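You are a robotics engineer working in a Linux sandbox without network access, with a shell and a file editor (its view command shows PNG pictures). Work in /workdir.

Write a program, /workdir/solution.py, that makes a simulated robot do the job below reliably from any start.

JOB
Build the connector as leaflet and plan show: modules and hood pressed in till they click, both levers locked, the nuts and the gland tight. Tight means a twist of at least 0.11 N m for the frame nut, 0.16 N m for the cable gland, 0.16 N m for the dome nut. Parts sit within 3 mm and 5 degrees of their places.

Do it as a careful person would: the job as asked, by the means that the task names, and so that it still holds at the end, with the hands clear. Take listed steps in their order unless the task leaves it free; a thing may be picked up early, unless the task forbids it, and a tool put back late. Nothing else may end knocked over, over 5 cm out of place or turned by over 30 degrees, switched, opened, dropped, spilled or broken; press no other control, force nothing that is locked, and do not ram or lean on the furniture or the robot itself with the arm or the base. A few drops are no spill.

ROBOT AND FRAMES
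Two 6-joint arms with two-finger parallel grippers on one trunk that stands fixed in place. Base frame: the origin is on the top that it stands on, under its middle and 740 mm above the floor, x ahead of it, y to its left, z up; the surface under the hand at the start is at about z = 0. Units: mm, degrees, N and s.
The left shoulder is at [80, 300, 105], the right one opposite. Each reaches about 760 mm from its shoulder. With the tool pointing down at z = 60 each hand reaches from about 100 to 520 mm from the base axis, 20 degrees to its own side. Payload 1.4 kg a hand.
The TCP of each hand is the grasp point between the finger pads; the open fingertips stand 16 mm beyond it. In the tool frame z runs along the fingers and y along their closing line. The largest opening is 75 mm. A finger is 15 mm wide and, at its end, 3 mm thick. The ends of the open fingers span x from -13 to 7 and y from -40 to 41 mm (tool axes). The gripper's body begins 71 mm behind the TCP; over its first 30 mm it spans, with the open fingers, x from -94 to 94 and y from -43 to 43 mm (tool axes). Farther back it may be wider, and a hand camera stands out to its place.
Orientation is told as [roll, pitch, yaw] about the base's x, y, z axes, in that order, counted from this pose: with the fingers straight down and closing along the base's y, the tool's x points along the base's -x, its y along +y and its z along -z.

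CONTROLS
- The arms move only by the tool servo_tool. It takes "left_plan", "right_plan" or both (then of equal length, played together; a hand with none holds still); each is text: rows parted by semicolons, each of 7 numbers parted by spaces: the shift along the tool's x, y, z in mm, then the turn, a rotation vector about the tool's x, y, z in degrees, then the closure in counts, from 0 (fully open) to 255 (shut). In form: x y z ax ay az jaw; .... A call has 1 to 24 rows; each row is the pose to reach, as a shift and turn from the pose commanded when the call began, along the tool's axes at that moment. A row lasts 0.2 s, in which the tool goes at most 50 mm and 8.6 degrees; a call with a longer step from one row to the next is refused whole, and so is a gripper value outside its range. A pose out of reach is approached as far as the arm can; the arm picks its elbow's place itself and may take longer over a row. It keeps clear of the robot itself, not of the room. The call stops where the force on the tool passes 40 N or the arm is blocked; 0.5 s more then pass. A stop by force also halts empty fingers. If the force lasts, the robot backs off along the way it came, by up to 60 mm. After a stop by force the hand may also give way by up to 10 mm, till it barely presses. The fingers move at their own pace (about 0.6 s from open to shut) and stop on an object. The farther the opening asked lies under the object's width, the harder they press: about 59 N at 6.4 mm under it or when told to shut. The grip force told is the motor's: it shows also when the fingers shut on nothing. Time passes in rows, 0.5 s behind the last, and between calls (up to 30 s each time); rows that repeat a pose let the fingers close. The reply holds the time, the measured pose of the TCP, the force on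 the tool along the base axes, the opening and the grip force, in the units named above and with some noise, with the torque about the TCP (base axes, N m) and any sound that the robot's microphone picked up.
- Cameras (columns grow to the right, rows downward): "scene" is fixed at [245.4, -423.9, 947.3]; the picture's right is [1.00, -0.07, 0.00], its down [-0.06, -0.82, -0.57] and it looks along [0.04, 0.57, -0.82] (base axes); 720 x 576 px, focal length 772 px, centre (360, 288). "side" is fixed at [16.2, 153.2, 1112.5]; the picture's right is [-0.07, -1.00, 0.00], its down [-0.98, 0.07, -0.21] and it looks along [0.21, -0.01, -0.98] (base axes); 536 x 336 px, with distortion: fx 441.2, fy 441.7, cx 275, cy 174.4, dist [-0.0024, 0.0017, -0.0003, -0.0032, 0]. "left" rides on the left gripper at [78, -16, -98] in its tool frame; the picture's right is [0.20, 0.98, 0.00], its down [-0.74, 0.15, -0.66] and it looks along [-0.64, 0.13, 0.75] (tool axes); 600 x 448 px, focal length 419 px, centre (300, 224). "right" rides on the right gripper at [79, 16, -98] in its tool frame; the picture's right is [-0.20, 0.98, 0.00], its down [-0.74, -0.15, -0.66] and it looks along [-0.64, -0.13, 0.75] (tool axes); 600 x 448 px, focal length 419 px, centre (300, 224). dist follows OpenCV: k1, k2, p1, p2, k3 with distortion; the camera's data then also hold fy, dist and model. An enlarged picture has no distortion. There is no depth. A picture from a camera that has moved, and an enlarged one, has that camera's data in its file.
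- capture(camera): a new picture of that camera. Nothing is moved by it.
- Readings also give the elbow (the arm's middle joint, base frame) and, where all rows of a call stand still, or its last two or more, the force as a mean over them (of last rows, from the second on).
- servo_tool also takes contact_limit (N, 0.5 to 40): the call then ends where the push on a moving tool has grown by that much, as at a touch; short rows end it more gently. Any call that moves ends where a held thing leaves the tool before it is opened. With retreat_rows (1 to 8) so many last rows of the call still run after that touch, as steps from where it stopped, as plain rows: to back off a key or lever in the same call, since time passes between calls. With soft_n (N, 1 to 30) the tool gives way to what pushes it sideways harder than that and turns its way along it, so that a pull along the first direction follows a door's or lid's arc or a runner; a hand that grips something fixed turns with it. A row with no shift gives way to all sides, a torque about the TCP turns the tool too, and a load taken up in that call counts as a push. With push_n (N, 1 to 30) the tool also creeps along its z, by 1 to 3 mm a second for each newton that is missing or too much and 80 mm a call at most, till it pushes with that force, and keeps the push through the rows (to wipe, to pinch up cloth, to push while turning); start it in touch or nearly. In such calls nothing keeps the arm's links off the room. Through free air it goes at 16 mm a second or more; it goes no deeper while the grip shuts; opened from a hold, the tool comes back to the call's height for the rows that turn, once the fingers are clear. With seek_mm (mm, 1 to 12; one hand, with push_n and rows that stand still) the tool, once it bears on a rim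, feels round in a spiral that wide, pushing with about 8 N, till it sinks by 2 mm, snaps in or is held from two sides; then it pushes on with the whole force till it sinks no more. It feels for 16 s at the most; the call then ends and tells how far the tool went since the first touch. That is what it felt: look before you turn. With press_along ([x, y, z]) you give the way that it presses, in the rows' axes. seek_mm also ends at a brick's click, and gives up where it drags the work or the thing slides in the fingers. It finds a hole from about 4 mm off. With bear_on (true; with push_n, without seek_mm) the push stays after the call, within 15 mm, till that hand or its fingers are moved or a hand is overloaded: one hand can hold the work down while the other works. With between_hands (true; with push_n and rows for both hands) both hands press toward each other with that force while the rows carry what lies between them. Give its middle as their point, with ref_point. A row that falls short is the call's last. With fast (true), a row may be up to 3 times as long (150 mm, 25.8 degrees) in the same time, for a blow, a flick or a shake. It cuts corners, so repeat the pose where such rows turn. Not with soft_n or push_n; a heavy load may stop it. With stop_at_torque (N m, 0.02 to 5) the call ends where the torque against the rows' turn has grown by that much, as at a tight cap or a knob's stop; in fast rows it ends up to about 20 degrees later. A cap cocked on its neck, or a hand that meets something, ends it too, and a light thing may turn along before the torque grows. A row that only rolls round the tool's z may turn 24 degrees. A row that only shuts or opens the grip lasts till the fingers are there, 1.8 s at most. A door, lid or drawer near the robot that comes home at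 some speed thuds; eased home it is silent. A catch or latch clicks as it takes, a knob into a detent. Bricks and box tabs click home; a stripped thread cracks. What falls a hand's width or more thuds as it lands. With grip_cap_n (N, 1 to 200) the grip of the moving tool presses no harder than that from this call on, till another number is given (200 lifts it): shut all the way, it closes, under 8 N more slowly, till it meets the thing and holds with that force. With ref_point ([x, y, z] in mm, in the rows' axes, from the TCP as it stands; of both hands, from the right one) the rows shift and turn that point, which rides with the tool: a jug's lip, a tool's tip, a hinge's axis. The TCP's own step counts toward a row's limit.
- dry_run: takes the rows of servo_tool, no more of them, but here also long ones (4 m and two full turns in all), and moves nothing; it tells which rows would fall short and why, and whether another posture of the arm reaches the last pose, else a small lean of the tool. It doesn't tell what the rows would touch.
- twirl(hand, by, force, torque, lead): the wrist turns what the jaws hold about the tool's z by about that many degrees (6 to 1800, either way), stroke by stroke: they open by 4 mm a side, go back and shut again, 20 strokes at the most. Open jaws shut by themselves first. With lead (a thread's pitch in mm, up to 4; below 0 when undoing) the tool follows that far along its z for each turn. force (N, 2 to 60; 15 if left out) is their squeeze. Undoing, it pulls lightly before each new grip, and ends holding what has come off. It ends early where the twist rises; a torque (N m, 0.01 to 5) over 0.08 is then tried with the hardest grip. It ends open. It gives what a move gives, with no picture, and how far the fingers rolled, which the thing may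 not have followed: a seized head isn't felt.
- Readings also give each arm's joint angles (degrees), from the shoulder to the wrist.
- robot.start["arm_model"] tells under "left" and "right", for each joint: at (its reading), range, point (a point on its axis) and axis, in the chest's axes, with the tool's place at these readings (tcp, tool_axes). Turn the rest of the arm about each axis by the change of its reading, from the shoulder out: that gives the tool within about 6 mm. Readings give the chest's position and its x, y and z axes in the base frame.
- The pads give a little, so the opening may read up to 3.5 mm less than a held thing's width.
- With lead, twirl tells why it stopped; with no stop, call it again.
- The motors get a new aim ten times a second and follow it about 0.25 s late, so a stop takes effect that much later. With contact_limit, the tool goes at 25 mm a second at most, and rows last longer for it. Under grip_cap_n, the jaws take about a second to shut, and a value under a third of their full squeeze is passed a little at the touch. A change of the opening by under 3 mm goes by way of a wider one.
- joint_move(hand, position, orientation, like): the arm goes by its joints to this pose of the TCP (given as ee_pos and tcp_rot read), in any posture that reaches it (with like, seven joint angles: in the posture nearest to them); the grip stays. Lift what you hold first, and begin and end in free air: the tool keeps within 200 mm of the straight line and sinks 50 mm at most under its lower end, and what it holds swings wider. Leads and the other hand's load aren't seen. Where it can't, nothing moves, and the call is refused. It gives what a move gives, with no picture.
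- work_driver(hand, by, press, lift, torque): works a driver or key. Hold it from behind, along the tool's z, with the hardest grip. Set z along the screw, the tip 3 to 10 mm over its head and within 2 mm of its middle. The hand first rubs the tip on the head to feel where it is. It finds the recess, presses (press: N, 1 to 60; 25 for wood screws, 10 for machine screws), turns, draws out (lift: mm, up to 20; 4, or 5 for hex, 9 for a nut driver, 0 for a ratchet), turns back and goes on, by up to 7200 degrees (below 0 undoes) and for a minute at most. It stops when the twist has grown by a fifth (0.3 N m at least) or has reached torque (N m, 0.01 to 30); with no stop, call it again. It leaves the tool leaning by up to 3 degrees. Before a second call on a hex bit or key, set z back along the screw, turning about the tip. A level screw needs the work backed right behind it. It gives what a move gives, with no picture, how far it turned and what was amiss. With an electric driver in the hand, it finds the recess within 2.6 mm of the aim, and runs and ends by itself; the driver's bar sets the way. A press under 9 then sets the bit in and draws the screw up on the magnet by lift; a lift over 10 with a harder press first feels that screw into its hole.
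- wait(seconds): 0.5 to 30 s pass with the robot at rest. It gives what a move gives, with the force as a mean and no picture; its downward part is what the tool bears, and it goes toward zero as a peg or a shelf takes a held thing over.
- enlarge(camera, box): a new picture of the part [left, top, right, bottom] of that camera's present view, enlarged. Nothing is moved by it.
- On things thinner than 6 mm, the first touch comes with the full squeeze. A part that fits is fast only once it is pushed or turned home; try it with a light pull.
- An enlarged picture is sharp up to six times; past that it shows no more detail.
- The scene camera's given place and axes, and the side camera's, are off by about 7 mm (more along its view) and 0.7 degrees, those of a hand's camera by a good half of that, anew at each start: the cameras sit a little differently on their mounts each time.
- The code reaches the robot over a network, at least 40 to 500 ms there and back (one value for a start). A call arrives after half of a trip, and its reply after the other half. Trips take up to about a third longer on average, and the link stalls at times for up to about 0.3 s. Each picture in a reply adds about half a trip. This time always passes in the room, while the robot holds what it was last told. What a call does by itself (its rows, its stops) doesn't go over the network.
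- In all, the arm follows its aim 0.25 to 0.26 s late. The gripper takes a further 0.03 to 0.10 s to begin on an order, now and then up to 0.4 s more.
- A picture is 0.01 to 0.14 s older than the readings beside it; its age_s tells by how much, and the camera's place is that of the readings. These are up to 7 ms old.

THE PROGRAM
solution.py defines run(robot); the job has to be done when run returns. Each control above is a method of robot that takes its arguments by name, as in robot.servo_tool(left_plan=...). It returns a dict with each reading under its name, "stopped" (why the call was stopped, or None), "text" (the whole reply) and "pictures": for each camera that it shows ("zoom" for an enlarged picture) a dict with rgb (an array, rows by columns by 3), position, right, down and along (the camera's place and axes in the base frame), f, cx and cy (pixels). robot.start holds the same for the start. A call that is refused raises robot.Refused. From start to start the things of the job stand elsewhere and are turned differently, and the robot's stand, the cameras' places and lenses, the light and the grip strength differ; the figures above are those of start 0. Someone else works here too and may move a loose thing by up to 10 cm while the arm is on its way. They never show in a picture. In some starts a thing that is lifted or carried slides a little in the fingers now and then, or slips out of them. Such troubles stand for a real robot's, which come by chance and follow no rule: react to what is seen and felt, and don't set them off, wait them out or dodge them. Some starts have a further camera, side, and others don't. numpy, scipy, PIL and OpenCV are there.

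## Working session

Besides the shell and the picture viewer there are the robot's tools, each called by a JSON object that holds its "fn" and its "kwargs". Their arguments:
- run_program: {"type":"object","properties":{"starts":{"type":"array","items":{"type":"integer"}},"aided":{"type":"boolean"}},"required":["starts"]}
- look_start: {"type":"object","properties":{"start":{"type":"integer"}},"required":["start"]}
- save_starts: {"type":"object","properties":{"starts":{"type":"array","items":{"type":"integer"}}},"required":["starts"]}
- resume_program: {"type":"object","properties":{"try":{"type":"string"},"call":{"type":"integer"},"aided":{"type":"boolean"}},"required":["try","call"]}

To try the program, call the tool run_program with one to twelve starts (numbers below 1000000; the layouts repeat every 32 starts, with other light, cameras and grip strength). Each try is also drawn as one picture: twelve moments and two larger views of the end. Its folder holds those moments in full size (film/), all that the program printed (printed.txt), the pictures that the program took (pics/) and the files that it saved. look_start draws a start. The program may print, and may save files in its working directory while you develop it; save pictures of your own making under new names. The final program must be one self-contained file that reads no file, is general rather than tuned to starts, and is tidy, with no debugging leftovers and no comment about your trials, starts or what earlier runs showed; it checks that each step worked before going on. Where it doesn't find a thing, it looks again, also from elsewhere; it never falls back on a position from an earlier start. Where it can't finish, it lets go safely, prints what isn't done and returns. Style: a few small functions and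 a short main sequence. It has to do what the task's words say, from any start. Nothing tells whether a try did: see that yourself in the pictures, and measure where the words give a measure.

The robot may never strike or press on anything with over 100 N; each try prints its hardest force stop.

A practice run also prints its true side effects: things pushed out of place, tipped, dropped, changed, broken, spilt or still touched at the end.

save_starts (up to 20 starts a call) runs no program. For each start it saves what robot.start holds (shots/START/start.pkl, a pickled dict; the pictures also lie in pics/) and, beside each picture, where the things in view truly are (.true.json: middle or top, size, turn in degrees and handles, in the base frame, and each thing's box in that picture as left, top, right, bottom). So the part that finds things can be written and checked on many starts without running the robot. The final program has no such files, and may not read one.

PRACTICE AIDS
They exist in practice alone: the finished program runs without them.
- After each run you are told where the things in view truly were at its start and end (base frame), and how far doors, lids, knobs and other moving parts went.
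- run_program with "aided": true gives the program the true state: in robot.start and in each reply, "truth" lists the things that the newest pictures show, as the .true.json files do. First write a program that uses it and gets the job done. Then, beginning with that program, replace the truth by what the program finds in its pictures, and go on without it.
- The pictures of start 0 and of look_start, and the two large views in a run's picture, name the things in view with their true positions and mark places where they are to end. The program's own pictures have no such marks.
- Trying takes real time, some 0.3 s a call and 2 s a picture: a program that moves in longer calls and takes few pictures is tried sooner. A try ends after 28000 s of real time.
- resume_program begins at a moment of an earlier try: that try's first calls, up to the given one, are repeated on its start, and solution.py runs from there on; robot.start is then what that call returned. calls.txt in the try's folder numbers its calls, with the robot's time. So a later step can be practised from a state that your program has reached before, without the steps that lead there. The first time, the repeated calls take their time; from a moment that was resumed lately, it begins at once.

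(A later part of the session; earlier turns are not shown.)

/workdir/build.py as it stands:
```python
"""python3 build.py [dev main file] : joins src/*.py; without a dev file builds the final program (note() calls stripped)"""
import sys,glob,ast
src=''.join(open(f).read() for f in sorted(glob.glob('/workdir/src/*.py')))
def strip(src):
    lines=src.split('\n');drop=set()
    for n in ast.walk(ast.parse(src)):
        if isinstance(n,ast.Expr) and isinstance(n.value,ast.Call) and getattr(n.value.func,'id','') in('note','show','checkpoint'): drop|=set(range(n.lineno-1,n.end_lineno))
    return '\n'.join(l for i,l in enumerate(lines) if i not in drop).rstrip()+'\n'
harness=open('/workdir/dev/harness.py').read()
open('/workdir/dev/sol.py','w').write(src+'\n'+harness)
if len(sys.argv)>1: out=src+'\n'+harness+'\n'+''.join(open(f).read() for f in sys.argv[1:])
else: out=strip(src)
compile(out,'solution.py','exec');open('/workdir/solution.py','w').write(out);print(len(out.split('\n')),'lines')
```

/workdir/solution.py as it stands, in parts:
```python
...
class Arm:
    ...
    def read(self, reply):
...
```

```bash
cd /workdir && ls && wc -l src/* solution.py && ls runs | tail -12
```

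```text
build.py
dev
kin0.py
pics
runs
shots
solution.py
src
src_041
src_043
src_045
src_048
src_049
src_050
src_051
src_051_bak
src_056
src_old
start0
summ.py
summ2.py
truth_all.pkl
   172 src/a_geometry.py
   147 src/b_view.py
   138 src/c_shapes.py
   249 src/d_arm.py
   283 src/e_bench.py
   339 src/f_survey.py
   259 src/g_handle.py
   424 src/h_build.py
  2100 solution.py
  4111 total
053_start170
054_start170
055_start170
056_start178
056_start179
056_start181
056_start182
056_start183
056_start184
057_start184
058_start184
059_start184
```

```bash
cd /workdir && cat src/d_arm.py src/g_handle.py
```

```text
# ---------------------------------------------------------------- the arms

DOWN = np.diag([-1.0, 1, -1, 1])  # the tool with its fingers straight down
LIMITS = np.array([(-148, 173), (-88, 118), (20, 175), (-88, 88), (25, 155), (-118, 118)], float)
FOREARM = np.hypot(245, 60)
ERRORS = np.array([5, 5, 5, 1, 1, 1] + [2.5] * 6)  # spreads of the errors in an arm's foot and joints
STIFFNESS = np.array([80, 80, 80, 10, 10, 10]) * 1000  # of the joints, in N mm for a radian
HOVER = 45  # how far the tool stays behind a pose while it looks
SAG = np.array([0.8, 1.8, 1.8, 1.2, 1.2, 1.2])  # the most by which free joints lag behind their command


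def link_frames(side, q):
    """Each joint's frame and the tool's, as the motors tell them."""
    frames = [pose(60, 300 * side, 64.1, rz=-side * q[0])]
    for step in (pose(20, 0, 40.9, ry=q[1]), pose(z=264, ry=q[2] - 90), pose(245, 0, 60, ry=q[3] - 90),
                 pose(z=-74, rx=side * (q[4] - 90)), pose(z=-35.3, rz=side * q[5]), pose(-44, 0, -131) @ DOWN):
        frames.append(frames[-1] @ step)
    return frames


def joint_angles(side, T):
    """The joint angles at which the motors tell the pose T; not a number where it is out of reach."""
    wrist = apply(T, (-44, 0, -166.3)) - (60, 300 * side, 105)
    azimuth = np.degrees(np.arctan2(wrist[1], wrist[0]))
    M = pose(rz=-azimuth) @ T @ DOWN
    pitch, lean, roll = np.arctan2(M[0, 2], M[2, 2]), -np.arcsin(M[1, 2].clip(-1, 1)), np.arctan2(M[1, 0], M[1, 1])
    r, z = np.hypot(*wrist[:2]) - 20 + 74 * np.sin(pitch), wrist[2] + 74 * np.cos(pitch)
    d = np.hypot(r, z)
    if not 20 < d < 264 + FOREARM:
        return np.full(6, np.nan)
    shoulder = np.arctan2(r, z) - np.arccos((264 ** 2 + d * d - FOREARM ** 2) / (528 * d))
    elbow = np.pi - np.arccos((264 ** 2 + FOREARM ** 2 - d * d) / (528 * FOREARM)) + np.arctan2(60, 245)
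    return np.r_[-side * azimuth, np.degrees(
        [shoulder, elbow, pitch + np.pi - shoulder - elbow, np.pi / 2 + side * lean, side * roll])]


def spare(q):
    """How far the joints stay from their limits, and the wrist from the first axis; below zero where that fails."""
    if np.isnan(q[0]):
        return -99
    outward = 20 + np.sin(np.radians(np.cumsum(q[1:4]) - (0, 13.76, 0))) @ (264, FOREARM, 74)
    return min((q - LIMITS[:, 0]).min(), (LIMITS[:, 1] - q).min(), outward / 4 - 15)


def camera_pose(picture):
    T = np.eye(4)
    u, _, v = np.linalg.svd(np.array([picture[key] for key in ('right', 'down', 'along')]).T)
    T[:3] = np.c_[u @ v, picture['position']]
    return T


class Arm:
    """One arm, driven in true poses: its readings are corrected by the errors that calibration finds."""

    def __init__(self, robot, name):
        self.robot, self.name, self.side = robot, name, 1 if name == 'left' else -1
        self.errors = 0 * ERRORS
        self.jaw = 0
        self.load = None  # the part in the fingers
        self.table = None  # the table's colour in this arm's camera, once the arm is calibrated
        self.sounds, self.stopped = '', None
        self.read(robot.start)
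        self.aim = self.q  # the joint positions last commanded
        self.lens = robot.start['pictures'][name]
        self.mount = inv(self.told) @ camera_pose(self.lens)  # the camera in the tool's frame

    def read(self, reply):
        self.reply, self.sounds = reply, self.sounds + (reply.get('heard') or '')
        roll, pitch, yaw = self.reading('tcp_rot')
        self.told = pose(*self.reading('ee_pos'), rz=yaw) @ pose(ry=pitch) @ pose(rx=roll) @ DOWN
        fine, coarse = joint_angles(self.side, self.told), np.delete(self.reading('joint angles'), 2)
        self.q = fine if np.abs(fine - coarse).max() < 5 else coarse
        self.opening, self.force = self.reading('grip_width'), np.array(self.reading('contact_force'))
        return reply

    def reading(self, name):
        return self.reply[f'{self.name}_{name}']

    def foot(self):
        place = pose(60, 300 * self.side)
        return place @ pose(*self.errors[:6]) @ inv(place)

    def frames(self, q):
        return self.foot() @ link_frames(self.side, q + self.errors[6:])

    def tool(self, q=None):
        return self.frames(self.q if q is None else q)[-1]

    def effects(self, q):
        """How each of the errors shifts and turns the camera, in its own axes."""
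        frames = self.frames(q)
        back = inv(frames[-1] @ self.mount)
        axes = ((5, -self.side), (4, 1), (4, 1), (4, 1), (3, self.side), (5, self.side))
        joints = [sign * carry(back @ frame)[:, k] for frame, (k, sign) in zip(frames, axes)]
        return np.column_stack([carry(back @ self.foot() @ pose(60, 300 * self.side)), *joints])

    def joints(self, T, give=10):
        """The joint positions for a pose; where the wrist cannot bend so far, the tool leans outward by up to give."""
        q = joint_angles(self.side, inv(self.foot()) @ T) - self.errors[6:]
        if give and q[3] > LIMITS[3, 1] - 2:
            return self.joints(about(T[:3, 3], -pose(rz=-self.side * q[0])[:3, 1]) @ T, give - 1)
        return q

    def balls(self, q, opening=None):
        """Balls that fill the hand, and others that fill the arm's links."""
        frames = self.frames(q)
        hand = hand_balls(round(self.opening if opening is None else opening), self.side)
        corners = frames[[0, 1, 2, 3, 4], :3, 3]
        links = np.vstack([np.linspace(a, b, n) for a, b, n in zip(corners, corners[1:], (2, 8, 8, 3))])
        return np.c_[apply(frames[-1], hand[:, :3]), hand[:, 3]], np.c_[links, np.full(len(links), 45)]

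    def guard(self, q, opening=None):
        """About how far the hand stays from where the robot stops it, to keep it off its foot and its upper arm."""
        frames, hand = link_frames(self.side, q), hand_balls(round(self.opening if opening is None else opening), self.side)
        points, upper = apply(frames[-1], hand[:, :3]), apply(frames[1], np.linspace((4, 0, 0), (-36, 0, 264), 14))
        return (np.minimum(GUARDED.distance(points), cdist(points, upper).min(1) - 35) - hand[:, 3]).min()

    def permits(self, T):
        """Ask whether the robot lets the tool go on to T."""
        path = np.linspace(self.aim, self.joints(T) + self.lag(), 7)[1:]
        return 'short' not in self.robot.dry_run(**self.plan(path))['text']

    def anchor(self):
        """Command the pose that the tool is at, which ends any push; close to its own body the robot refuses that."""
        self.aim, now = self.q, self.reading
        with suppress(self.robot.Refused):
            self.read(self.robot.joint_move(hand=self.name, position=now('ee_pos'), orientation=now('tcp_rot'),
                                            like=now('joint angles')))

    def plan(self, path):
        """The rows for a path of joint positions, as the robot's controls take them."""
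        origin = link_frames(self.side, self.aim)[-1]
        steps = [gap(origin, link_frames(self.side, q)[-1]) for q in path]
        return {self.name + '_plan': ';'.join(' '.join(f'{v:.3f}' for v in step) + f' {self.jaw}' for step in steps)}

    def drive(self, path, **options):
        """Command the joint positions, one a row; tell whether the last was reached without a stop."""
        for first in range(0, len(path), 24):
            reply = self.read(self.robot.servo_tool(**self.plan(path[first:][:24]), **options))
            self.aim, self.stopped = path[first:][:24][-1], reply['stopped']
            note('drive', len(path[first:][:24]), options, self.told[:3, 3], self.force, self.opening, extras(reply))
            short = self.stopped or 'out of reach' in reply['text']
            if short or 'push_n' in options:
                self.anchor()
            if short:
                return False
        return True

    def follow(self, corners, speed=220, **options):
        """Move through the joint positions, starting and ending gently."""
        if np.isnan(corners).any():
            raise Trouble(f'the {self.name} arm cannot reach a pose')
        corners = np.clip(corners, *LIMITS.T)
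        fine = np.vstack([np.linspace(a, b, 1 + 40 // len(corners) + 1) for a, b in zip([self.aim, *corners], corners)])
        poses = [link_frames(self.side, q)[-1] for q in fine]
        steps = [gap(a, b) for a, b in zip(poses, poses[1:])]
        rows = np.cumsum([0] + [max(norm(step[:3]) / speed * 5, norm(step[3:]) / 8, 1e-6) for step in steps])
        paces = np.ones(int(rows[-1]) + 1)
        if len(paces) > 3:
            paces = np.r_[0.3, 0.7, paces[2:], 0.7, 0.3]
        done = np.cumsum(paces) / paces.sum() * rows[-1]
        return self.drive(np.array([np.interp(done, rows, joint) for joint in fine.T]).T, **options)

    def lag(self):
        return np.clip(self.aim - self.q, -SAG, SAG)

    def trace(self, poses, speed=100, **options):
        """Move the tool through the poses, making up for what it now lags behind its command."""
        path = np.array([self.joints(T) for T in poses])
        if min(map(spare, path)) < min(0, spare(self.q)) - 4:
            raise Trouble(f'the {self.name} arm cannot reach a pose')
        return self.follow(path + self.lag(), speed, **options)

    def press(self, T, force):
        """Go to T and back, commanding as much beyond it as makes the fingertips push straight down."""
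        before, q = self.aim, self.joints(T)
        heights = np.array([apply(self.tool(q + step), (0, 0, 14))[2] for step in np.eye(7, 6)])
        beyond = force * np.degrees(np.degrees(heights[6] - heights[:6]) / STIFFNESS)
        self.follow([q + before - self.q + beyond], 40)
        note('pressed', gap(T, self.tool()), self.force, self.sounds)
        self.follow([before], 80)

    def line(self, T, speed=100, **options):
        start = self.tool()
        step = gap(start, T)
        return self.trace([start @ pose(*step * k / 6) for k in range(1, 7)], speed, **options)

    def back_off(self):
        """Draw the tool back along its fingers, as far as the arm has room for that."""
        poses = [self.tool() @ pose(z=-HOVER * k / 6) for k in range(7)]
        self.trace([T for T in poses if spare(self.joints(T)) > min(0, spare(self.q)) - 4])

    def settle(self, T, within=0.5, tries=5):
        """Move to T and take up what the joints' friction leaves."""
        for _ in range(tries):
            miss = gap(self.tool(), T)
            if norm(miss[:3]) < within and norm(miss[3:]) < 2 * within:
                break
            self.line(T)

    def set_jaws(self, opening, **options):
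        self.jaw = int(np.clip(round(255 * (1 - opening / 75)), 0, 255))
        self.drive([self.aim], **options)

    def look(self, at=None, radius=0):
        """A picture from the hand's camera; with a point, enlarged to show so much around it."""
        zoom, f, centre = 1, self.lens['f'], np.array([self.lens['cx'], self.lens['cy']])
        if at is not None:
            point = apply(inv(self.tool() @ self.mount), at)
            zoom = np.clip(centre[1] * point[2] / (f * radius), 1, 4)
        if zoom > 1.2:
            half = centre / zoom
            middle = np.clip(point[:2] / point[2] * f + centre, half, 2 * centre - half)
            frame = np.r_[middle - half, middle + half].round().astype(int).tolist()
            picture = self.robot.enlarge(camera=self.name, box=frame)['pictures']['zoom']
        else:
            picture = self.robot.capture(camera=self.name)['pictures'][self.name]
        view = View(picture, self.tool() @ self.mount)
        view.arm, view.q, view.tool = self, self.q, self.tool()
        view.free = ~view.cover(finger_shape(round(self.opening)), view.tool, 3)
        return view

    def fit_mount(self):
        """Find where the camera truly sits, from the fingers' outline at several openings; tell whether it worked."""
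        home, views = inv(self.mount), []
        for opening in (75, 40, 14):
            self.set_jaws(opening)
            picture = self.robot.capture(camera=self.name)['pictures'][self.name]
            views.append((View(picture, np.eye(4)), finger_shape(self.opening)))
        T, shares = fit_fingers(views, home)
        note('mount', self.name, np.array(shares), gap(home, T))
        if min(shares) > 0.55:
            self.mount = inv(T)
        return min(shares) > 0.55


def fit_fingers(views, home):
    """The tool's pose before the camera, near home, and the share of the fingers' edges that fit in each view."""
    prior, shares = leeway([4, 4, 4, 0.3, 0.3, 0.3]), []
    small, fingers = views[0][0].shrunk(2), views[0][1]
    T = max((small.fit(fingers, pose(*shift) @ home, prior, (12, 8, 5, 3, 2), home)
             for shift in product((0, -5, 5), (0, -5, 5), (0, -6, 6))), key=lambda fit: fit[1])[0]
    for view, fingers in views:
        T, share, info = view.fit(fingers, T, prior)
        prior = prior + 0.05 * info
        shares.append(share)
    return T, shares


# ---------------------------------------------------------------- planning moves

NO_WAY = (np.inf, None)
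# A move: the tool's pose in the part's frame before the jaws shut and after, their width on the part and
# around it, and the part's new pose.
Move = namedtuple('Move', 'arm part reach grasp jaws goal')


def best_of(entries):
    """The entry whose first item, its cost, is least."""
    return min(entries, key=lambda entry: entry[0], default=NO_WAY)


def leaning(lean, depth=8):
    """The tool at a grip, leaning about the line along which the fingers close, with their tips so far past it."""
    return pose(ry=lean) @ DOWN @ pose(z=depth - 16)


def slant(T):
    """How far the tool at T is from pointing down."""
    return math.degrees(math.acos(max(-1, min(1, -T[2, 2]))))


def strain(arm, T, give=0):
    """A cost for holding the tool at T; infinite where it cannot be done."""
    q = arm.joints(T, give) if slant(T) < 57 else [np.nan]
    return 6 / spare(q) + (abs(q[5]) + abs(q[4] - 90)) / 300 + slant(T) / 40 if spare(q) > 2 else np.inf


def effort(bench, arm, T, jaws, rise, obstacles):
    """A cost for being at T with the fingers around something, and for getting there from behind and from above."""
    poses, free = (T, T @ pose(z=-HOVER), pose(z=rise) @ T), np.inf
    cost = max(strain(arm, stop, give) for stop, give in zip(poses, (0, 8, 8)))
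    if cost < np.inf:
        low, back, high = map(arm.joints, poses)
        if any(barred is arm and np.abs(q - low).max() < 12 for barred, q in bench.barred):
            return np.inf
        for q, opening in ((low, jaws[1]), (low, jaws[0]), ((2 * low + back) / 3, jaws[1]),
                           (back, min(75, jaws[0] + 36)), (high, jaws[0])):
            free = min(free, bench.clearance(arm, q, obstacles, opening, PARKED))
            if free < 0.8:
                return np.inf
        cost += max(0, 12 - arm.guard(low, jaws[1])) / 2
        cost += 3 * sum(failed is arm and np.abs(q - back).max() < 20 for failed, q in bench.shunned)
    return cost + 5 / free


def easiest(bench, arm, poses, fees, jaws, rise, obstacles):
    """The least sum of effort and fee among the most promising tool poses, and which of them it is for."""
    strains, best = np.array([strain(arm, T) for T in poses]) + fees, NO_WAY
    for rank, k in enumerate(np.argsort(strains)):
        if strains[k] + 0.3 < best[0] and rank < (12 if best[0] < np.inf else 60):
            best = best_of([best, (effort(bench, arm, poses[k], jaws, rise, obstacles) + fees[k], k)])
    return best


def detour(bench, part, points):
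    """A cost for setting a part down at each point: for the way there and on to the base, and for a long reach."""
    marks = part.pose, bench.base.pose, bench.nearest().frames(PARKED)[0]
    there, onward, reach = cdist([T[:2, 3] for T in marks], points[:, :2])
    return (there + onward) / 300 + np.abs(reach - 330).clip(60) / 75


def grasps(kind, aslant):
    """All ways to hold a part of this kind with enough of it between the pads, as cost, reach, grasp and jaws.

    Fingers that come aslant need less room on one side, and tip the part as they shut.
    """
    manners = [(8, 10, 0), (4, 10, 0), (1, 10, 0), (4, 5, 0), (1, 5, 0)] + [(4, 17, 15), (4, 17, -15)] * aslant
    for (k, (width, grip)), lean, (depth, slack, tip) in product(enumerate(kind.grips), range(-180, 180, 9), manners):
        if 2 * kind.middle[2] - grip[2, 3] + depth > 6:
            cost, grasp = (8 - depth) / 3 + abs(10 - slack) / 2 + 2 * min(k, 2), grip @ leaning(lean, depth)
            yield cost, grasp @ about((0, 0, 16 - depth), (tip, 0, 0)), grasp, (width, width + slack)


def plan_move(bench, part, goals, rise, *ignored, aslant=False):
    """The best move that takes a part to one of the goals, or None."""
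    obstacles, spins, options, best = bench.obstacles(part, *ignored), part.kind.spins, [], NO_WAY
    goals = np.array([goal @ spin for goal, spin in product(goals, spins)]).reshape(-1, 4, 4)
    fees = detour(bench, part, goals[:, :3, 3])
    for arm, (cost, reach, grasp, jaws) in product(bench.able(), grasps(part.kind, aslant)):
        if (goals[:, 2] @ grasp[:, 2] < -0.55).any():
            least = cost + min(strain(arm, T) for T in part.pose @ spins @ reach)
            options.append((least, cost, arm, reach, grasp, jaws))
    for least, cost, arm, reach, grasp, jaws in sorted(options, key=lambda option: option[0]):
        if least + 1.3 < best[0]:
            take, i = easiest(bench, arm, part.pose @ spins @ reach, np.zeros(len(spins)), jaws, HOVER, obstacles)
            if cost + take + 0.7 < best[0]:
                put, k = easiest(bench, arm, goals @ grasp, fees - fees.min(), jaws, rise, obstacles)
                if cost + take + put < best[0]:
                    move = Move(arm, part, spins[i] @ reach, spins[i] @ grasp, jaws, goals[k] @ inv(spins[i]))
                    best = cost + take + put, move
    return best[1]


def roomy_places(bench, part):
    """Other free places on the table for a part, not far out of its way and away from the arms' feet."""
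    cells = apply(bench.base.pose, CELLS)
    room = bench.obstacles(bench.table, part).distance(cells) - part.kind.radius
    merit = bench.random.normal(np.minimum(room, 70), 2) - 25 * detour(bench, part, cells)
    merit[norm(cells - part.pose[:3, 3], axis=1) < 60 * (part.pose[2, 2] > 0.9)] = -np.inf
    merit[(np.abs(CELLS[:, :2]) > (200, 420)).any(1) | (cells[:, 0] < 110) | (room < 20)] = -np.inf
    merit[np.hypot(cells[:, 0] - 60, np.abs(cells[:, 1]) - 300) < 180] = -np.inf
    for _ in range(12):
        if merit.max() > -np.inf:
            yield cells[merit.argmax(), :2]
            merit[norm(cells - cells[merit.argmax()], axis=1) < 70] = -np.inf


def plan_hop(bench, part, *ignored):
    """A move that stands a part on a roomy place, or else lays it there so that it can be stood up; or None."""
    kind, obstacles, (width, grip) = part.kind, bench.obstacles(part), part.kind.grips[0]

    def easy(arm, T):
        return effort(bench, arm, T, (width, width + 10), HOVER, obstacles) < 5

    def can_be_raised(place, rest):
        raises = [spin @ grip @ leaning(45, 1) for spin in kind.spins]
        return any(easy(arm, place @ rest @ G) and any(easy(arm, place @ pose(rz=yaw) @ G) for yaw in range(0, 360, 45))
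                   for arm, G in product(bench.able(), raises))

    places = [pose(*at, rz=yaw) for at, yaw in product(roomy_places(bench, part), range(0, 180, 45))]
    move = plan_move(bench, part, places, HOVER, *ignored, aslant=True)
    if move is None and part.pose[2, 2] < 0.7:
        lays = list(product(places + [place @ pose(rz=180) for place in places], kind.rests[1::2]))
        for chosen in ([lay for lay in lays if can_be_raised(*lay)], lays):
            move = move or plan_move(bench, part, [place @ rest for place, rest in chosen], HOVER, *ignored)
    return move


def plan_room(bench, part):
    """A move that takes away a neighbour that keeps the fingers from a part, or None."""
    near = sorted((other for other in bench.parts if other is not part and other.seat is None),
                  key=lambda other: norm(other.pose[:3, 3] - part.pose[:3, 3]) - other.kind.radius)[:3]
    for others in ([near[:1], near[1:2], near[2:], near] if near else ()):
        if plan_hop(bench, part, *others):
            return next(filter(None, (plan_hop(bench, other) for other in others)), None)


# ---------------------------------------------------------------- taking and carrying

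def lose(part, why):
    part.last, part.pose, part.seat = part.pose, None, None
    raise Trouble(f'the {part.name} {why}')


def look_at_part(bench, arm, part):
    """Measure a part on the table anew; tell whether it lies as was thought."""
    view = arm.look(apply(part.pose, part.kind.middle), part.kind.radius + 25)
    view.hiders = bench.obstacles(part)
    others = [pose(z=z) @ about(apply(part.pose, part.kind.middle), (0, 0, yaw)) @ part.pose
              for z, yaw in product((0, -4, 4, -8, 8), (0, -5, 5))]
    score, T = locate(view, part.kind, part.pose, others, 16, (5, 5, 3, 1.5, 1.5, 6))
    note('part', part.name, score, gap(part.pose, T))
    show('part', view, (part.shape, T))
    if score < 0.35:
        lose(part, 'is not where it was')
    change, part.pose = gap(part.pose, T), T
    return norm(change[:3]) < 8 and norm(change[3:]) < 8


def take(bench, move):
    """Pick a part up; tell whether that was done, or whether the move has to be planned anew."""
    arm, part, (width, opened) = move.arm, move.part, move.jaws
    bench.call_up(arm)
    arm.set_jaws(width + 36)
    bench.go(arm, arm.joints(part.pose @ move.reach @ pose(z=-HOVER)))
    if not look_at_part(bench, arm, part):
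        return False
    arm.set_jaws(opened)
    T = part.pose @ move.reach
    if not arm.permits(T @ pose(z=2)):
        note('not permitted', arm.guard(arm.joints(T)))
        bench.barred.append((arm, arm.joints(T)))
        return False
    arm.settle(T @ pose(z=5 - HOVER), 2)
    arm.settle(T @ pose(z=-20), 1, 2)
    arm.settle(T, 0.7, 4)
    arm.settle(T, 2.2, 3)
    x, _, z, _, tilt, _ = miss = gap(T, arm.tool())
    note('grasp miss', miss, arm.force)
    if norm(miss[:3]) < 3.5:
        arm.set_jaws(0)
    else:
        bench.barred.append((arm, arm.joints(T)))
    note('gripped', arm.opening, width, gap(T, arm.tool()), arm.force)
    if abs(arm.opening - width + 1) > 3.8:
        arm.set_jaws(opened)
        arm.back_off()
        lose(part, 'was missed')
    part.in_hand, part.taken, arm.load = inv(move.grasp @ pose(x, 0, z, ry=tilt)), T, part
    arm.line(pose(z=HOVER) @ T)
    if arm.opening > 5 and arm.tool()[2, 3] < T[2, 3] + HOVER / 3:
        release(arm)
        lose(part, 'does not come up')
    return True


def look_at_load(view):
    """Measure how the part sits in the fingers, where it may have slid or swung."""
    arm, part = view.arm, view.arm.load
    view.hiders = Shape().plus(finger_shape(round(arm.opening + 1)), view.tool)
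    swung = [view.tool @ pose(z=3) @ about((0, 0, 3), (0, tilt, 0)) @ part.in_hand for tilt in range(-36, 37, 6)]
    score, T = locate(view, part.kind, view.tool @ part.in_hand, swung, 12, (2, 2, 0.6, 1, 1, 3),
                      view.tool @ pose(rx=90), doubt=0.24)
    note('load', part.name, score, gap(view.tool @ part.in_hand, T), arm.opening)
    show('load', view, (part.shape, T))
    if score < 0.22 or arm.opening < 5:
        raise Trouble(f'the {part.name} has slipped')
    view.hiders, part.in_hand = Shape().plus(part.shape, T), inv(view.tool) @ T


def can_bring(bench, arm, goal):
    """Whether the hand can bring the part to the goal as it is held now."""
    T = goal @ inv(arm.load.in_hand)
    return strain(arm, T) < np.inf and bench.clearance(arm, arm.joints(T), bench.obstacles()) > -1


def check_load(bench, view, goal):
    look_at_load(view)
    if not can_bring(bench, view.arm, goal):
        raise Trouble(f'the {view.arm.load.name} has shifted in the fingers')


def release(arm):
    """Open the fingers where they are and draw them back."""
    part, arm.load = arm.load, None
    part.pose = arm.tool() @ part.in_hand
    arm.set_jaws(arm.opening + 11)
    arm.back_off()


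def set_down(bench, move):
    arm, part = move.arm, move.part
    bench.go(arm, arm.joints(pose(z=HOVER) @ move.goal @ inv(part.in_hand)))
    check_load(bench, arm.look(apply(arm.tool() @ part.in_hand, part.kind.middle), part.kind.radius + 25), move.goal)
    T = move.goal @ inv(part.in_hand)
    arm.settle(pose(z=8) @ T, 1.5, 3)
    arm.line(pose(z=-2) @ T, 40)
    if arm.tool()[2, 3] > T[2, 3] + 7:
        raise Trouble(f'the {part.name} does not come down')
    release(arm)
    part.pose = move.goal


def recover(bench):
    """After some trouble: put a held part back where it was taken, or count it lost."""
    arm = bench.busy
    part = arm and arm.load
    if part and arm.opening > 5:
        T = part.pose @ inv(part.in_hand) if can_bring(bench, arm, part.pose) else part.taken
        bench.go(arm, arm.joints(pose(z=HOVER) @ T))
        arm.settle(pose(z=15) @ T, 1.5, 2)
        arm.line(T, 40)
        release(arm)
    elif part:
        arm.load, part.last, part.pose = None, arm.tool(), None
```

```bash
cd /workdir && cat src/h_build.py
```

```text
# ---------------------------------------------------------------- building in

def assembly(bench, but=None):
    """The base with the parts that are built in, in the base's frame."""
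    shape = bench.base.shape
    for part in bench.parts:
        if part.seat is not None and part is not but:
            shape = shape.plus(part.shape, part.seat)
    return shape


def look_at_work(bench, view, but=None):
    """The base's pose as this view shows it, which makes up for what is left of the arm's errors."""
    work, home, small = assembly(bench, but), bench.base.pose, view.shrunk(2)
    slid = ranked(small.slide(work, pose(z=z) @ home, 10) for z in (0, -3, 3, -6, 6))
    T, share, _ = max((view.fit(work, T, leeway((3, 3, 2, 0.12, 0.12, 0.3)), (8, 6, 4, 3, 2, 2), home)
                       for T in [home] + [T for _, T in slid[:3]]), key=lambda fit: fit[1])
    note('work', share, gap(bench.base.pose, T))
    show('work', view, (work, T))
    if share < 0.25:
        raise Trouble('the work cannot be made out')
    return T


def line_up(bench, arm, seat):
    """Look at the held part and at the work; give the part's pose at its seat."""
    part = arm.load
    view = arm.look(apply(bench.base.pose @ seat, part.kind.middle + (0, 0, 10)), max(75, part.kind.radius + 25))
    check_load(bench, view, pose(z=part.kind.release) @ bench.base.pose @ seat)
    return look_at_work(bench, view) @ seat


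def shows_work(bench, arm, T):
    """Whether the tool can go to T, and its camera see enough of the work past the held part from there."""
    q, work = arm.joints(T), bench.base.pose
    if spare(q) < 1 or bench.clearance(arm, q, bench.obstacles()) < 8:
        return False
    view = View(arm.lens, arm.tool(q) @ arm.mount)
    view.hiders = Shape().plus(arm.load.shape, arm.tool(q) @ arm.load.in_hand)
    note('shows', len(view.samples(view.edges(assembly(bench), work), work)[0]))
    return len(view.samples(view.edges(assembly(bench), work), work)[0]) > 500


def line_up_hood(bench, arm, seat):
    """The hood hides the work, so it is held to either side while looking."""
    home, shifts = bench.base.pose @ seat, []
    above = pose(z=arm.load.kind.clear + 20) @ home @ inv(arm.load.in_hand)
    arm.settle(above, 3, 2)
    for side in SIDES:
        asides = (pose(*by * side * home[:3, 0]) @ above for by in (70, 85, 100, 115, 55))
        aside = next((T for T in asides if shows_work(bench, arm, T)), None)
        if aside is not None:
            arm.line(aside)
            shifts.append(gap(home, line_up(bench, arm, seat)))
    return home @ pose(*np.mean(shifts, 0)) if shifts else line_up(bench, arm, seat)


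def height_over(arm, home):
    """How far the held part is above its pose at the seat; infinite where it is beside that."""
    x, y, z = (inv(home) @ arm.tool() @ arm.load.in_hand)[:3, 3]
    return z if np.hypot(x, y) < 3 + arm.load.kind.radius / 6 else np.inf


def lower(arm, home, start):
    """Lower the held part from start to its release height, feeling for the way in; tell whether it got there."""
    kind, T = arm.load.kind, home @ inv(arm.load.in_hand)
    for z in np.linspace(start, kind.release - 2, int((start - kind.release) / 7) + 2)[1:]:
        if height_over(arm, home) > z:
            arm.line(pose(z=z) @ T, 40)
        note('lower', z, height_over(arm, home), gap(home, arm.tool() @ arm.load.in_hand), arm.force)
        if z + 4 < height_over(arm, home) < np.inf:
            arm.anchor()
            arm.drive([arm.aim] * 3, push_n=6, seek_mm=4, press_along=(-arm.tool()[2, :3]).round(3).tolist())
            note('seek', height_over(arm, home), gap(home, arm.tool() @ arm.load.in_hand), arm.force)
            T = pose(z=-min(height_over(arm, home), z + 5)) @ arm.tool()
        if height_over(arm, home) > z + 5:
            return False
    return True


def dip_hood(arm, home, aside):
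    """The hood has little play between the levers' hooks, so one edge dips in first and bears on them to guide the other."""
    def tool(side, x, z, roll=9):
        return home @ pose(side * x, 0, z, ry=side * roll) @ inv(arm.load.in_hand)

    side = max(SIDES, key=lambda side: spare(arm.joints(tool(side, 0, 20), 0)))
    arm.settle(tool(side, aside, 31), 1, 3)
    for z in (25, 17):
        arm.line(tool(side, aside, z), 40)
        note('dip', side, aside, z, gap(home, arm.tool() @ arm.load.in_hand), arm.force)
    if height_over(arm, home) < 20.5:
        arm.trace([tool(side, 3.5, 17), tool(side, 3.5, 11, 4), tool(side, 2, 11, 0)], 15)
        note('dipped', gap(home, arm.tool() @ arm.load.in_hand), arm.force)
    return height_over(arm, home) < 14


def try_hood(bench, arm, seat):
    home, hood = line_up_hood(bench, arm, seat), arm.load
    for above in (12, 0):
        arm.settle(pose(z=hood.kind.clear + above) @ home @ inv(hood.in_hand), 2)
    return any(dip_hood(arm, home, aside) for aside in (-1.5, -3.5, 0.5)) and lower(arm, home, 11)


def try_part(bench, arm, seat):
    part = arm.load
    for above, within, tries in ((2, 1, 3), (0, 0.5, 5)):
        home = line_up(bench, arm, seat)
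        arm.settle(pose(z=part.kind.clear + above) @ home @ inv(part.in_hand), within, tries)
    return lower(arm, home, part.kind.clear)


def insert(bench, move):
    """Bring the held part to its seat and let it go there."""
    arm, part = move.arm, move.part
    seat = inv(bench.base.pose) @ pose(z=-part.kind.release) @ move.goal
    above = pose(z=part.kind.clear + 20) @ bench.base.pose @ seat
    bench.go(arm, arm.joints(above @ inv(part.in_hand)))
    bench.listen()
    for _ in range(3):
        if (try_hood if part.name == 'hood' else try_part)(bench, arm, seat):
            release(arm)
            part.seat, part.pose = seat, bench.base.pose @ seat
            return
        arm.line(above @ inv(part.in_hand))
    raise Trouble(f'the {part.name} does not go in')


def look_at_seated(bench, arm, part):
    """Measure a part that is built in; give the pose of its seat and how far above that it stands."""
    kind = part.kind
    view = arm.look(apply(part.pose, kind.middle), max(75, kind.radius + 25))
    view.hiders = Shape().plus(part.shape, part.pose)
    base = look_at_work(bench, view, part)
    view.hiders, home = Shape().plus(assembly(bench, part), base), base @ part.seat
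    guesses = [home @ pose(z=z, rz=yaw) for z in range(0, int(kind.release) + 6, 2)
               for yaw in (range(0, 60, 10) if kind.period == 60 else (0,))]
    score, T = best_match(view, kind, guesses, (1.2, 1.2, 3, 1.2, 1.2, 5), twins=False, doubt=0)
    tilted = [T @ pose(z=z) @ about(kind.middle, pose(rz=way)[:3, 0] * tilt)
              for tilt, way, z in product((12, 24), range(0, 360, 45), (1, 6))]
    rival, askew = locate(view, kind, tilted[0], tilted, 8, (4, 4, 4, 5, 5, 5), doubt=0)
    note('seated', part.name, score, gap(home, T), rival)
    show('seated', view, (part.shape, T))
    if score < max(0.28, rival / 1.5) or gap(home, T)[2] > kind.release + (0 if part.name in ('frame', 'bung') else 5):
        part.pose = askew if rival > score else T
        lose(part, 'is not in its place')
    if kind.period == 60:
        part.seat = part.seat @ pose(rz=gap(home, T)[5])
    return home, gap(home, T)[2]


def next_move(bench, part, seat, patient):
    """The next move that brings a part toward its seat, and whether it is the last one."""
    kind = part.kind
    move = last = plan_move(bench, part, [pose(z=kind.release) @ bench.base.pose @ seat], kind.clear + 20 - kind.release)
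    if last is None or patient and slant(last.goal @ last.grasp) > 30:
        move = plan_hop(bench, part) or last or plan_room(bench, part)
    if move is None:
        bench.barred = []
        lose(part, 'cannot be got at')
    return move, move is last


def place(bench, name, seat):
    """Build a part of this name in, by way of the table where it cannot be done at once."""
    def merit(part):
        """A part that lies on the work comes first, then one that stands upright."""
        return 3 * (part.pose[2, 3] > 50) + part.pose[2, 2] - norm(part.pose[:3, 3] - bench.base.pose[:3, 3]) / 999

    for hops in range(10):
        search(bench)
        part = max((part for part in bench.parts if part.name == name and part.seat is None), key=merit)
        off = gap(bench.base.pose @ seat, part.pose)
        if norm(off[:2]) < 4.5 and off[2] < part.kind.release + 3 and part.pose[2, 2] > 0.985:
            part.seat, part.pose = seat, bench.base.pose @ seat
            return part
        move, last = next_move(bench, part, seat, hops < 3)
        note('move', name, last, move.part.name, move.arm.name, move.jaws, slant(move.part.pose @ move.reach), move.arm.guard(move.arm.joints(move.part.pose @ move.reach), move.jaws[1]), slant(move.goal @ move.grasp), move.goal[:3, 3])
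        if not take(bench, move):
            continue
        if last:
            insert(bench, move)
            look_at_seated(bench, move.arm, part)
            return part
        set_down(bench, move)
    raise Trouble(f'the {name} could not be brought within reach')


def hover(bench, arm, T, width):
    """Go to a place behind the tool pose T, leaning where the arm cannot get straight above it."""
    obstacles = bench.obstacles()
    poses = [T @ about((0, 0, 8), pose(rz=way)[:3, 0] * lean) @ pose(z=-HOVER)
             for lean, way in product((0, 8, 16, 24, 32), range(0, 360, 45))]
    _, back = best_of((strain(arm, back), back) for back in poses if strain(arm, back) < np.inf
                      and bench.clearance(arm, arm.joints(back), obstacles, width, PARKED) > 6)
    if back is None:
        raise Trouble(f'the {arm.name} arm cannot get above the work')
    bench.call_up(arm)
    if norm(gap(arm.tool(), back)[:3]) > 60 or np.abs(arm.joints(back) - arm.q).max() > 45:
        arm.set_jaws(width)
        bench.go(arm, arm.joints(back))
    else:
        arm.line(back)
        arm.set_jaws(width)
    return back


def press_home(bench, part):
    """Press on a part's top with both fingertips till it clicks; leaning fingers do so with their lower corners."""
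    (width, step), obstacles = (29, 90) if part.name == 'hood' else (14, 180), bench.obstacles(part)
    tops = [part.pose @ pose(z=2 * part.kind.middle[2] + 2, rz=yaw) @ leaning(lean, 0) @ pose(5 * np.sign(lean))
            for yaw, lean in product(range(0, 360, step), (0, 9, -9, 18, -18, 27, -27, 36, -36))]
    cost, arm, top = best_of((effort(bench, arm, T, (width, width), 15, obstacles) + slant(T) / 10
                              + (arm is not bench.busy), arm, T) for arm, T in product(bench.able(), tops))
    if cost == np.inf:
        raise Trouble(f'the fingers cannot get on the {part.name}')
    for force in (18, 23, 28):
        if not bench.heard('snap'):
            back = hover(bench, arm, pose(z=10) @ top, width + 36)
            T = look_at_seated(bench, arm, part)[0] @ inv(part.pose) @ top
            arm.set_jaws(width)
            arm.settle(pose(z=part.kind.release + 4) @ T, 0.8, 3)
            arm.press(pose(z=-2) @ T, force)
            arm.line(back)
    if not bench.heard('snap'):
        lose(part, 'does not click in')


# ---------------------------------------------------------------- screwing and locking

THREADS = {'frame nut': (0.8, 16, 22), 'gland': (1.5, 31.5, 19), 'dome nut': (1.5, 36, 14)}  # pitch, grip's width and height


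def widest_arc(bench, part, width, height):
    """The arm that can make the longest clockwise stroke on a part, and the tool's poses in the part's frame."""
    obstacles, best = bench.obstacles(part), (-5, None, None)
    for lean, arm in product((0, 8, -8, 16, -16), bench.able()):
        arc, cost = [], abs(lean) / 2 + 3 * (arm is not bench.busy)
        for turn in range(0, -600, -8) if cost - 26 < best[0] else ():
            G = pose(z=height, rz=turn) @ leaning(lean)
            low, high = (arm.joints(pose(z=z) @ part.pose @ G, 0) for z in (0, part.kind.release))
            free = min(spare(low), spare(high)) > 2 and bench.clearance(arm, low, obstacles, width + 16, PARKED) > 1.5
            arc = arc[-25:] + [(G, low[5])] if free else []
            if arc:
                best = best_of([best, (cost - len(arc) + abs(arc[0][1] + low[5]) / 200, arm, [G for G, _ in arc])])
    if best[1] is None:
        raise Trouble(f'there is no room to turn the {part.name}')
    return best[1:]


def nearest(arm, poses):
    return int(np.argmin([norm(gap(arm.tool(), T)[3:]) for T in poses]))


def stroke(arm, poses, width):
    """Take a new grip and turn along the poses; give how far it turned, and whether the twist stopped it for good."""
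    arm.trace(poses[nearest(arm, poses)::-1])
    arm.settle(poses[0], 1, 2)
    arm.set_jaws(0)
    note('grip', arm.opening, gap(arm.tool(), poses[0]))
    at = short = 0
    while at < len(poses) - 3 and short < 2:
        before = arm.tool()
        free = arm.trace([pose(z=-1.5) @ T for T in poses[at + 1:]], stop_at_torque=0.28)
        note('stroke', norm(gap(before, arm.tool())[3:]), free)
        short = short + 1 if not free and norm(gap(before, arm.tool())[3:]) < 15 else 0
        at = len(poses) - 1 if free else nearest(arm, poses)
    arm.set_jaws(width + 16)
    return 8 * at, short == 2


def screw(bench, part):
    """Turn a part down its thread till the twist stops it at its seat."""
    pitch, width, height = THREADS[part.name]
    arm, arc = widest_arc(bench, part, width, height)
    note('arc', arm.name, len(arc))
    tight = False
    for rounds in range(5):
        back = hover(bench, arm, part.pose @ arc[len(arc) // 2], width + 30)
        home, above = look_at_seated(bench, arm, part)
        if above < 1.8 and (tight or rounds > 1):  # pads that slip twist it harder than the stop does
            return
        home, turned = pose(*home[:3, 3] - part.pose[:3, 3]) @ part.pose, 0
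        arm.set_jaws(width + 16)
        arm.line(home @ pose(z=max(above, 0)) @ arc[len(arc) // 2])
        while True:
            poses = [home @ pose(z=max(0, above - pitch * turned / 360)) @ G for G in arc]
            by, tight = stroke(arm, poses, width)
            turned += by + 1
            if tight or turned > 360 * (above / pitch + 1.5):
                break
        note('screwed', turned / 360, tight)
        arm.trace([poses[k] for k in np.linspace(nearest(arm, poses), len(arc) // 2, 14).round().astype(int)])
        arm.line(back)
    raise Trouble(f'the {part.name} does not screw down')


def look_at_lever(bench, side):
    """Measure, from beside it, how far the lever on that side is raised."""
    for way in (-1, 1, -0.5):
        view = view_of(bench, apply(bench.base.pose, (0, 85 * side, 55)), (230, 290),
                       bench.base.pose[:3, :3] @ unit(np.array([way, 0.5 * side, 0.9])))
        if view is not None:
            base = look_at_work(bench, view)
            view.hiders = Shape().plus(BASE, base).plus(HOOD, base @ pose(z=58.5))
            fits = [(view.fit(LEVER, base @ lever_pose(side, raised), leeway([0.3] * 6), (3, 2, 2))[1], raised)
                    for raised in np.arange(0, 36, 2.5)]
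            note('lever', side, np.array(fits)[:, 0])
            show('lever', view, (LEVER, base @ lever_pose(side, max(fits)[1])))
            if max(fits)[0] > max(0.25, 1.25 * np.median(fits, 0)[0]):
                bench.raised[side] = max(fits)[1]
                bench.base.shape = base_shape(bench.raised[1], bench.raised[-1])
                return
    raise Trouble('a lever cannot be made out')


def lift(bench, side):
    """Take a lever by its cheeks and lift it till it clicks."""
    def grip(raised):
        return pose(*apply(lever_pose(side, raised), (0, 99, 37)), rz=90 - 90 * side)

    obstacles, first = bench.obstacles(), bench.raised[side]
    low, high = (bench.base.pose @ grip(raised) for raised in (first, 38))
    holds = [pose(rz=90 * way) @ leaning(lean * way) for lean, way in product(range(-6, 40, 3), SIDES)]
    cost, arm, G = best_of((effort(bench, arm, low @ G, (66, 73), 5, obstacles) + strain(arm, high @ G)
                            + (arm is not bench.busy), arm, G) for arm, G in product(bench.able(), holds))
    if cost == np.inf:
        raise Trouble('the fingers cannot get at a lever')
    bench.call_up(arm)
    arm.set_jaws(75)
    bench.go(arm, arm.joints(low @ G @ pose(z=-HOVER)))
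    T = look_at_work(bench, arm.look()) @ grip(first) @ G
    arm.settle(T @ pose(z=-30), 1.5, 3)
    arm.settle(T, 1, 3)
    arm.set_jaws(0)
    arm.anchor()
    base = arm.tool() @ inv(grip(first) @ G)
    for raised in np.arange(first + 8, 85, 6):
        free = arm.follow([arm.joints(base @ grip(raised) @ G)], 40)
        if not free or bench.heard('click') or norm(arm.force) > 30 or arm.opening < 50:
            break
    note('lifted', raised, arm.force, arm.sounds)
    arm.anchor()
    arm.set_jaws(75)
    arm.back_off()


def lock(bench, side):
    for _ in range(3):
        bench.listen()
        lift(bench, side)
        look_at_lever(bench, side)
        if bench.raised[side] > (29 if bench.heard('click') else 34):
            return
    raise Trouble('a lever does not lock')


# ---------------------------------------------------------------- the job

MODULES = ('power', 'air', 'signal', 'signal', 'air', 'power')  # in the plan's order
PARTS = ('frame', 'frame nut', 'frame nut', *(f'{sort} module' for sort in MODULES), 'hood', 'gland', 'bung', 'dome nut')


def fit_in(bench, name, seat):
    """Build a part in and make it fast, going on from where an earlier attempt stopped."""
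    there = [part for part in bench.parts if part.seat is not None and norm(part.seat[:3, 3] - seat[:3, 3]) < 1]
    part = there[0] if there else place(bench, name, seat)
    if name in THREADS:
        screw(bench, part)
    elif name == 'hood' or 'module' in name:
        press_home(bench, part)


def steps(bench):
    """The leaflet's steps. The modules go in from the end at which the fingers' wide side passes no neighbour."""
    slots = list(zip('FEDCBA', MODULES, SLOTS))[::-bench.nearest().side]
    nuts = [(f'frame nut {k}', fit_in, 'frame nut', pose(0, side * STUD, 70)) for k, side in enumerate(SIDES, 1)]
    return [('frame', fit_in, 'frame', pose(z=56)), *nuts, *nuts,
            *[(f'module {letter}', fit_in, f'{sort} module', pose(0, y, 60, rz=90)) for letter, sort, y in slots],
            ('hood', fit_in, 'hood', pose(z=58.5)), ('left lever', lock, 1), ('right lever', lock, -1),
            ('gland', fit_in, 'gland', pose(z=115.7)), ('bung', fit_in, 'bung', pose(z=125.7)),
            ('dome nut', fit_in, 'dome nut', pose(z=135.7))]


def persist(bench, action, *arguments):
    """Do a step, and after any trouble recover and try it again."""
    bench.shunned = []
    bench.listen()
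    for left in reversed(range(7)):
        try:
            recover(bench)
            return action(bench, *arguments)
        except (Trouble, bench.robot.Refused) as trouble:
            print(f'Trouble: {trouble}')
            note('TROUBLE', trouble)
            bench.shunned.append((bench.busy, bench.busy.q))
            if not left or isinstance(trouble, Missing):
                raise


def withdraw(bench):
    """Let go of what is held and park both arms."""
    for action in (recover, *[lambda bench, arm=arm: bench.go(arm, PARKED) for arm in bench.arms]):
        try:
            action(bench)
        except (Trouble, bench.robot.Refused) as trouble:
            print(f'Trouble: {trouble}')


def run(robot):
    bench = Bench(robot)
    bench.parts = [Part(KINDS[name]) for name in PARTS]
    todo = [('the whole job',)]
    try:
        survey(bench, calibrate(bench))
        todo = steps(bench)
        while todo:
            checkpoint('%02d' % (17 - len(todo)), bench)
            persist(bench, *todo[0][1:])
            todo.pop(0)
        print('The connector is built.')
    except (Trouble, robot.Refused) as trouble:
        print(f'Not done, as {trouble}: {", ".join(step[0] for step in todo)}.')
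    finally:
        withdraw(bench)
```

```bash
cd /workdir && python3 build.py dev/m_full.py && rm -rf src_060 && cp -r src src_060 && python3 -c "import ast;ast.parse(open('solution.py').read())" && cat dev/m_full.py | head -50
```

```text
2101 lines
_run=run
def run(robot):
    robot=begin(robot)
    try: _run(robot)
    except Exception: traceback.print_exc(file=sys.stdout)
    print('calls',robot.n,'clock',robot.clock,'cpu %.0f'%time.process_time())
```

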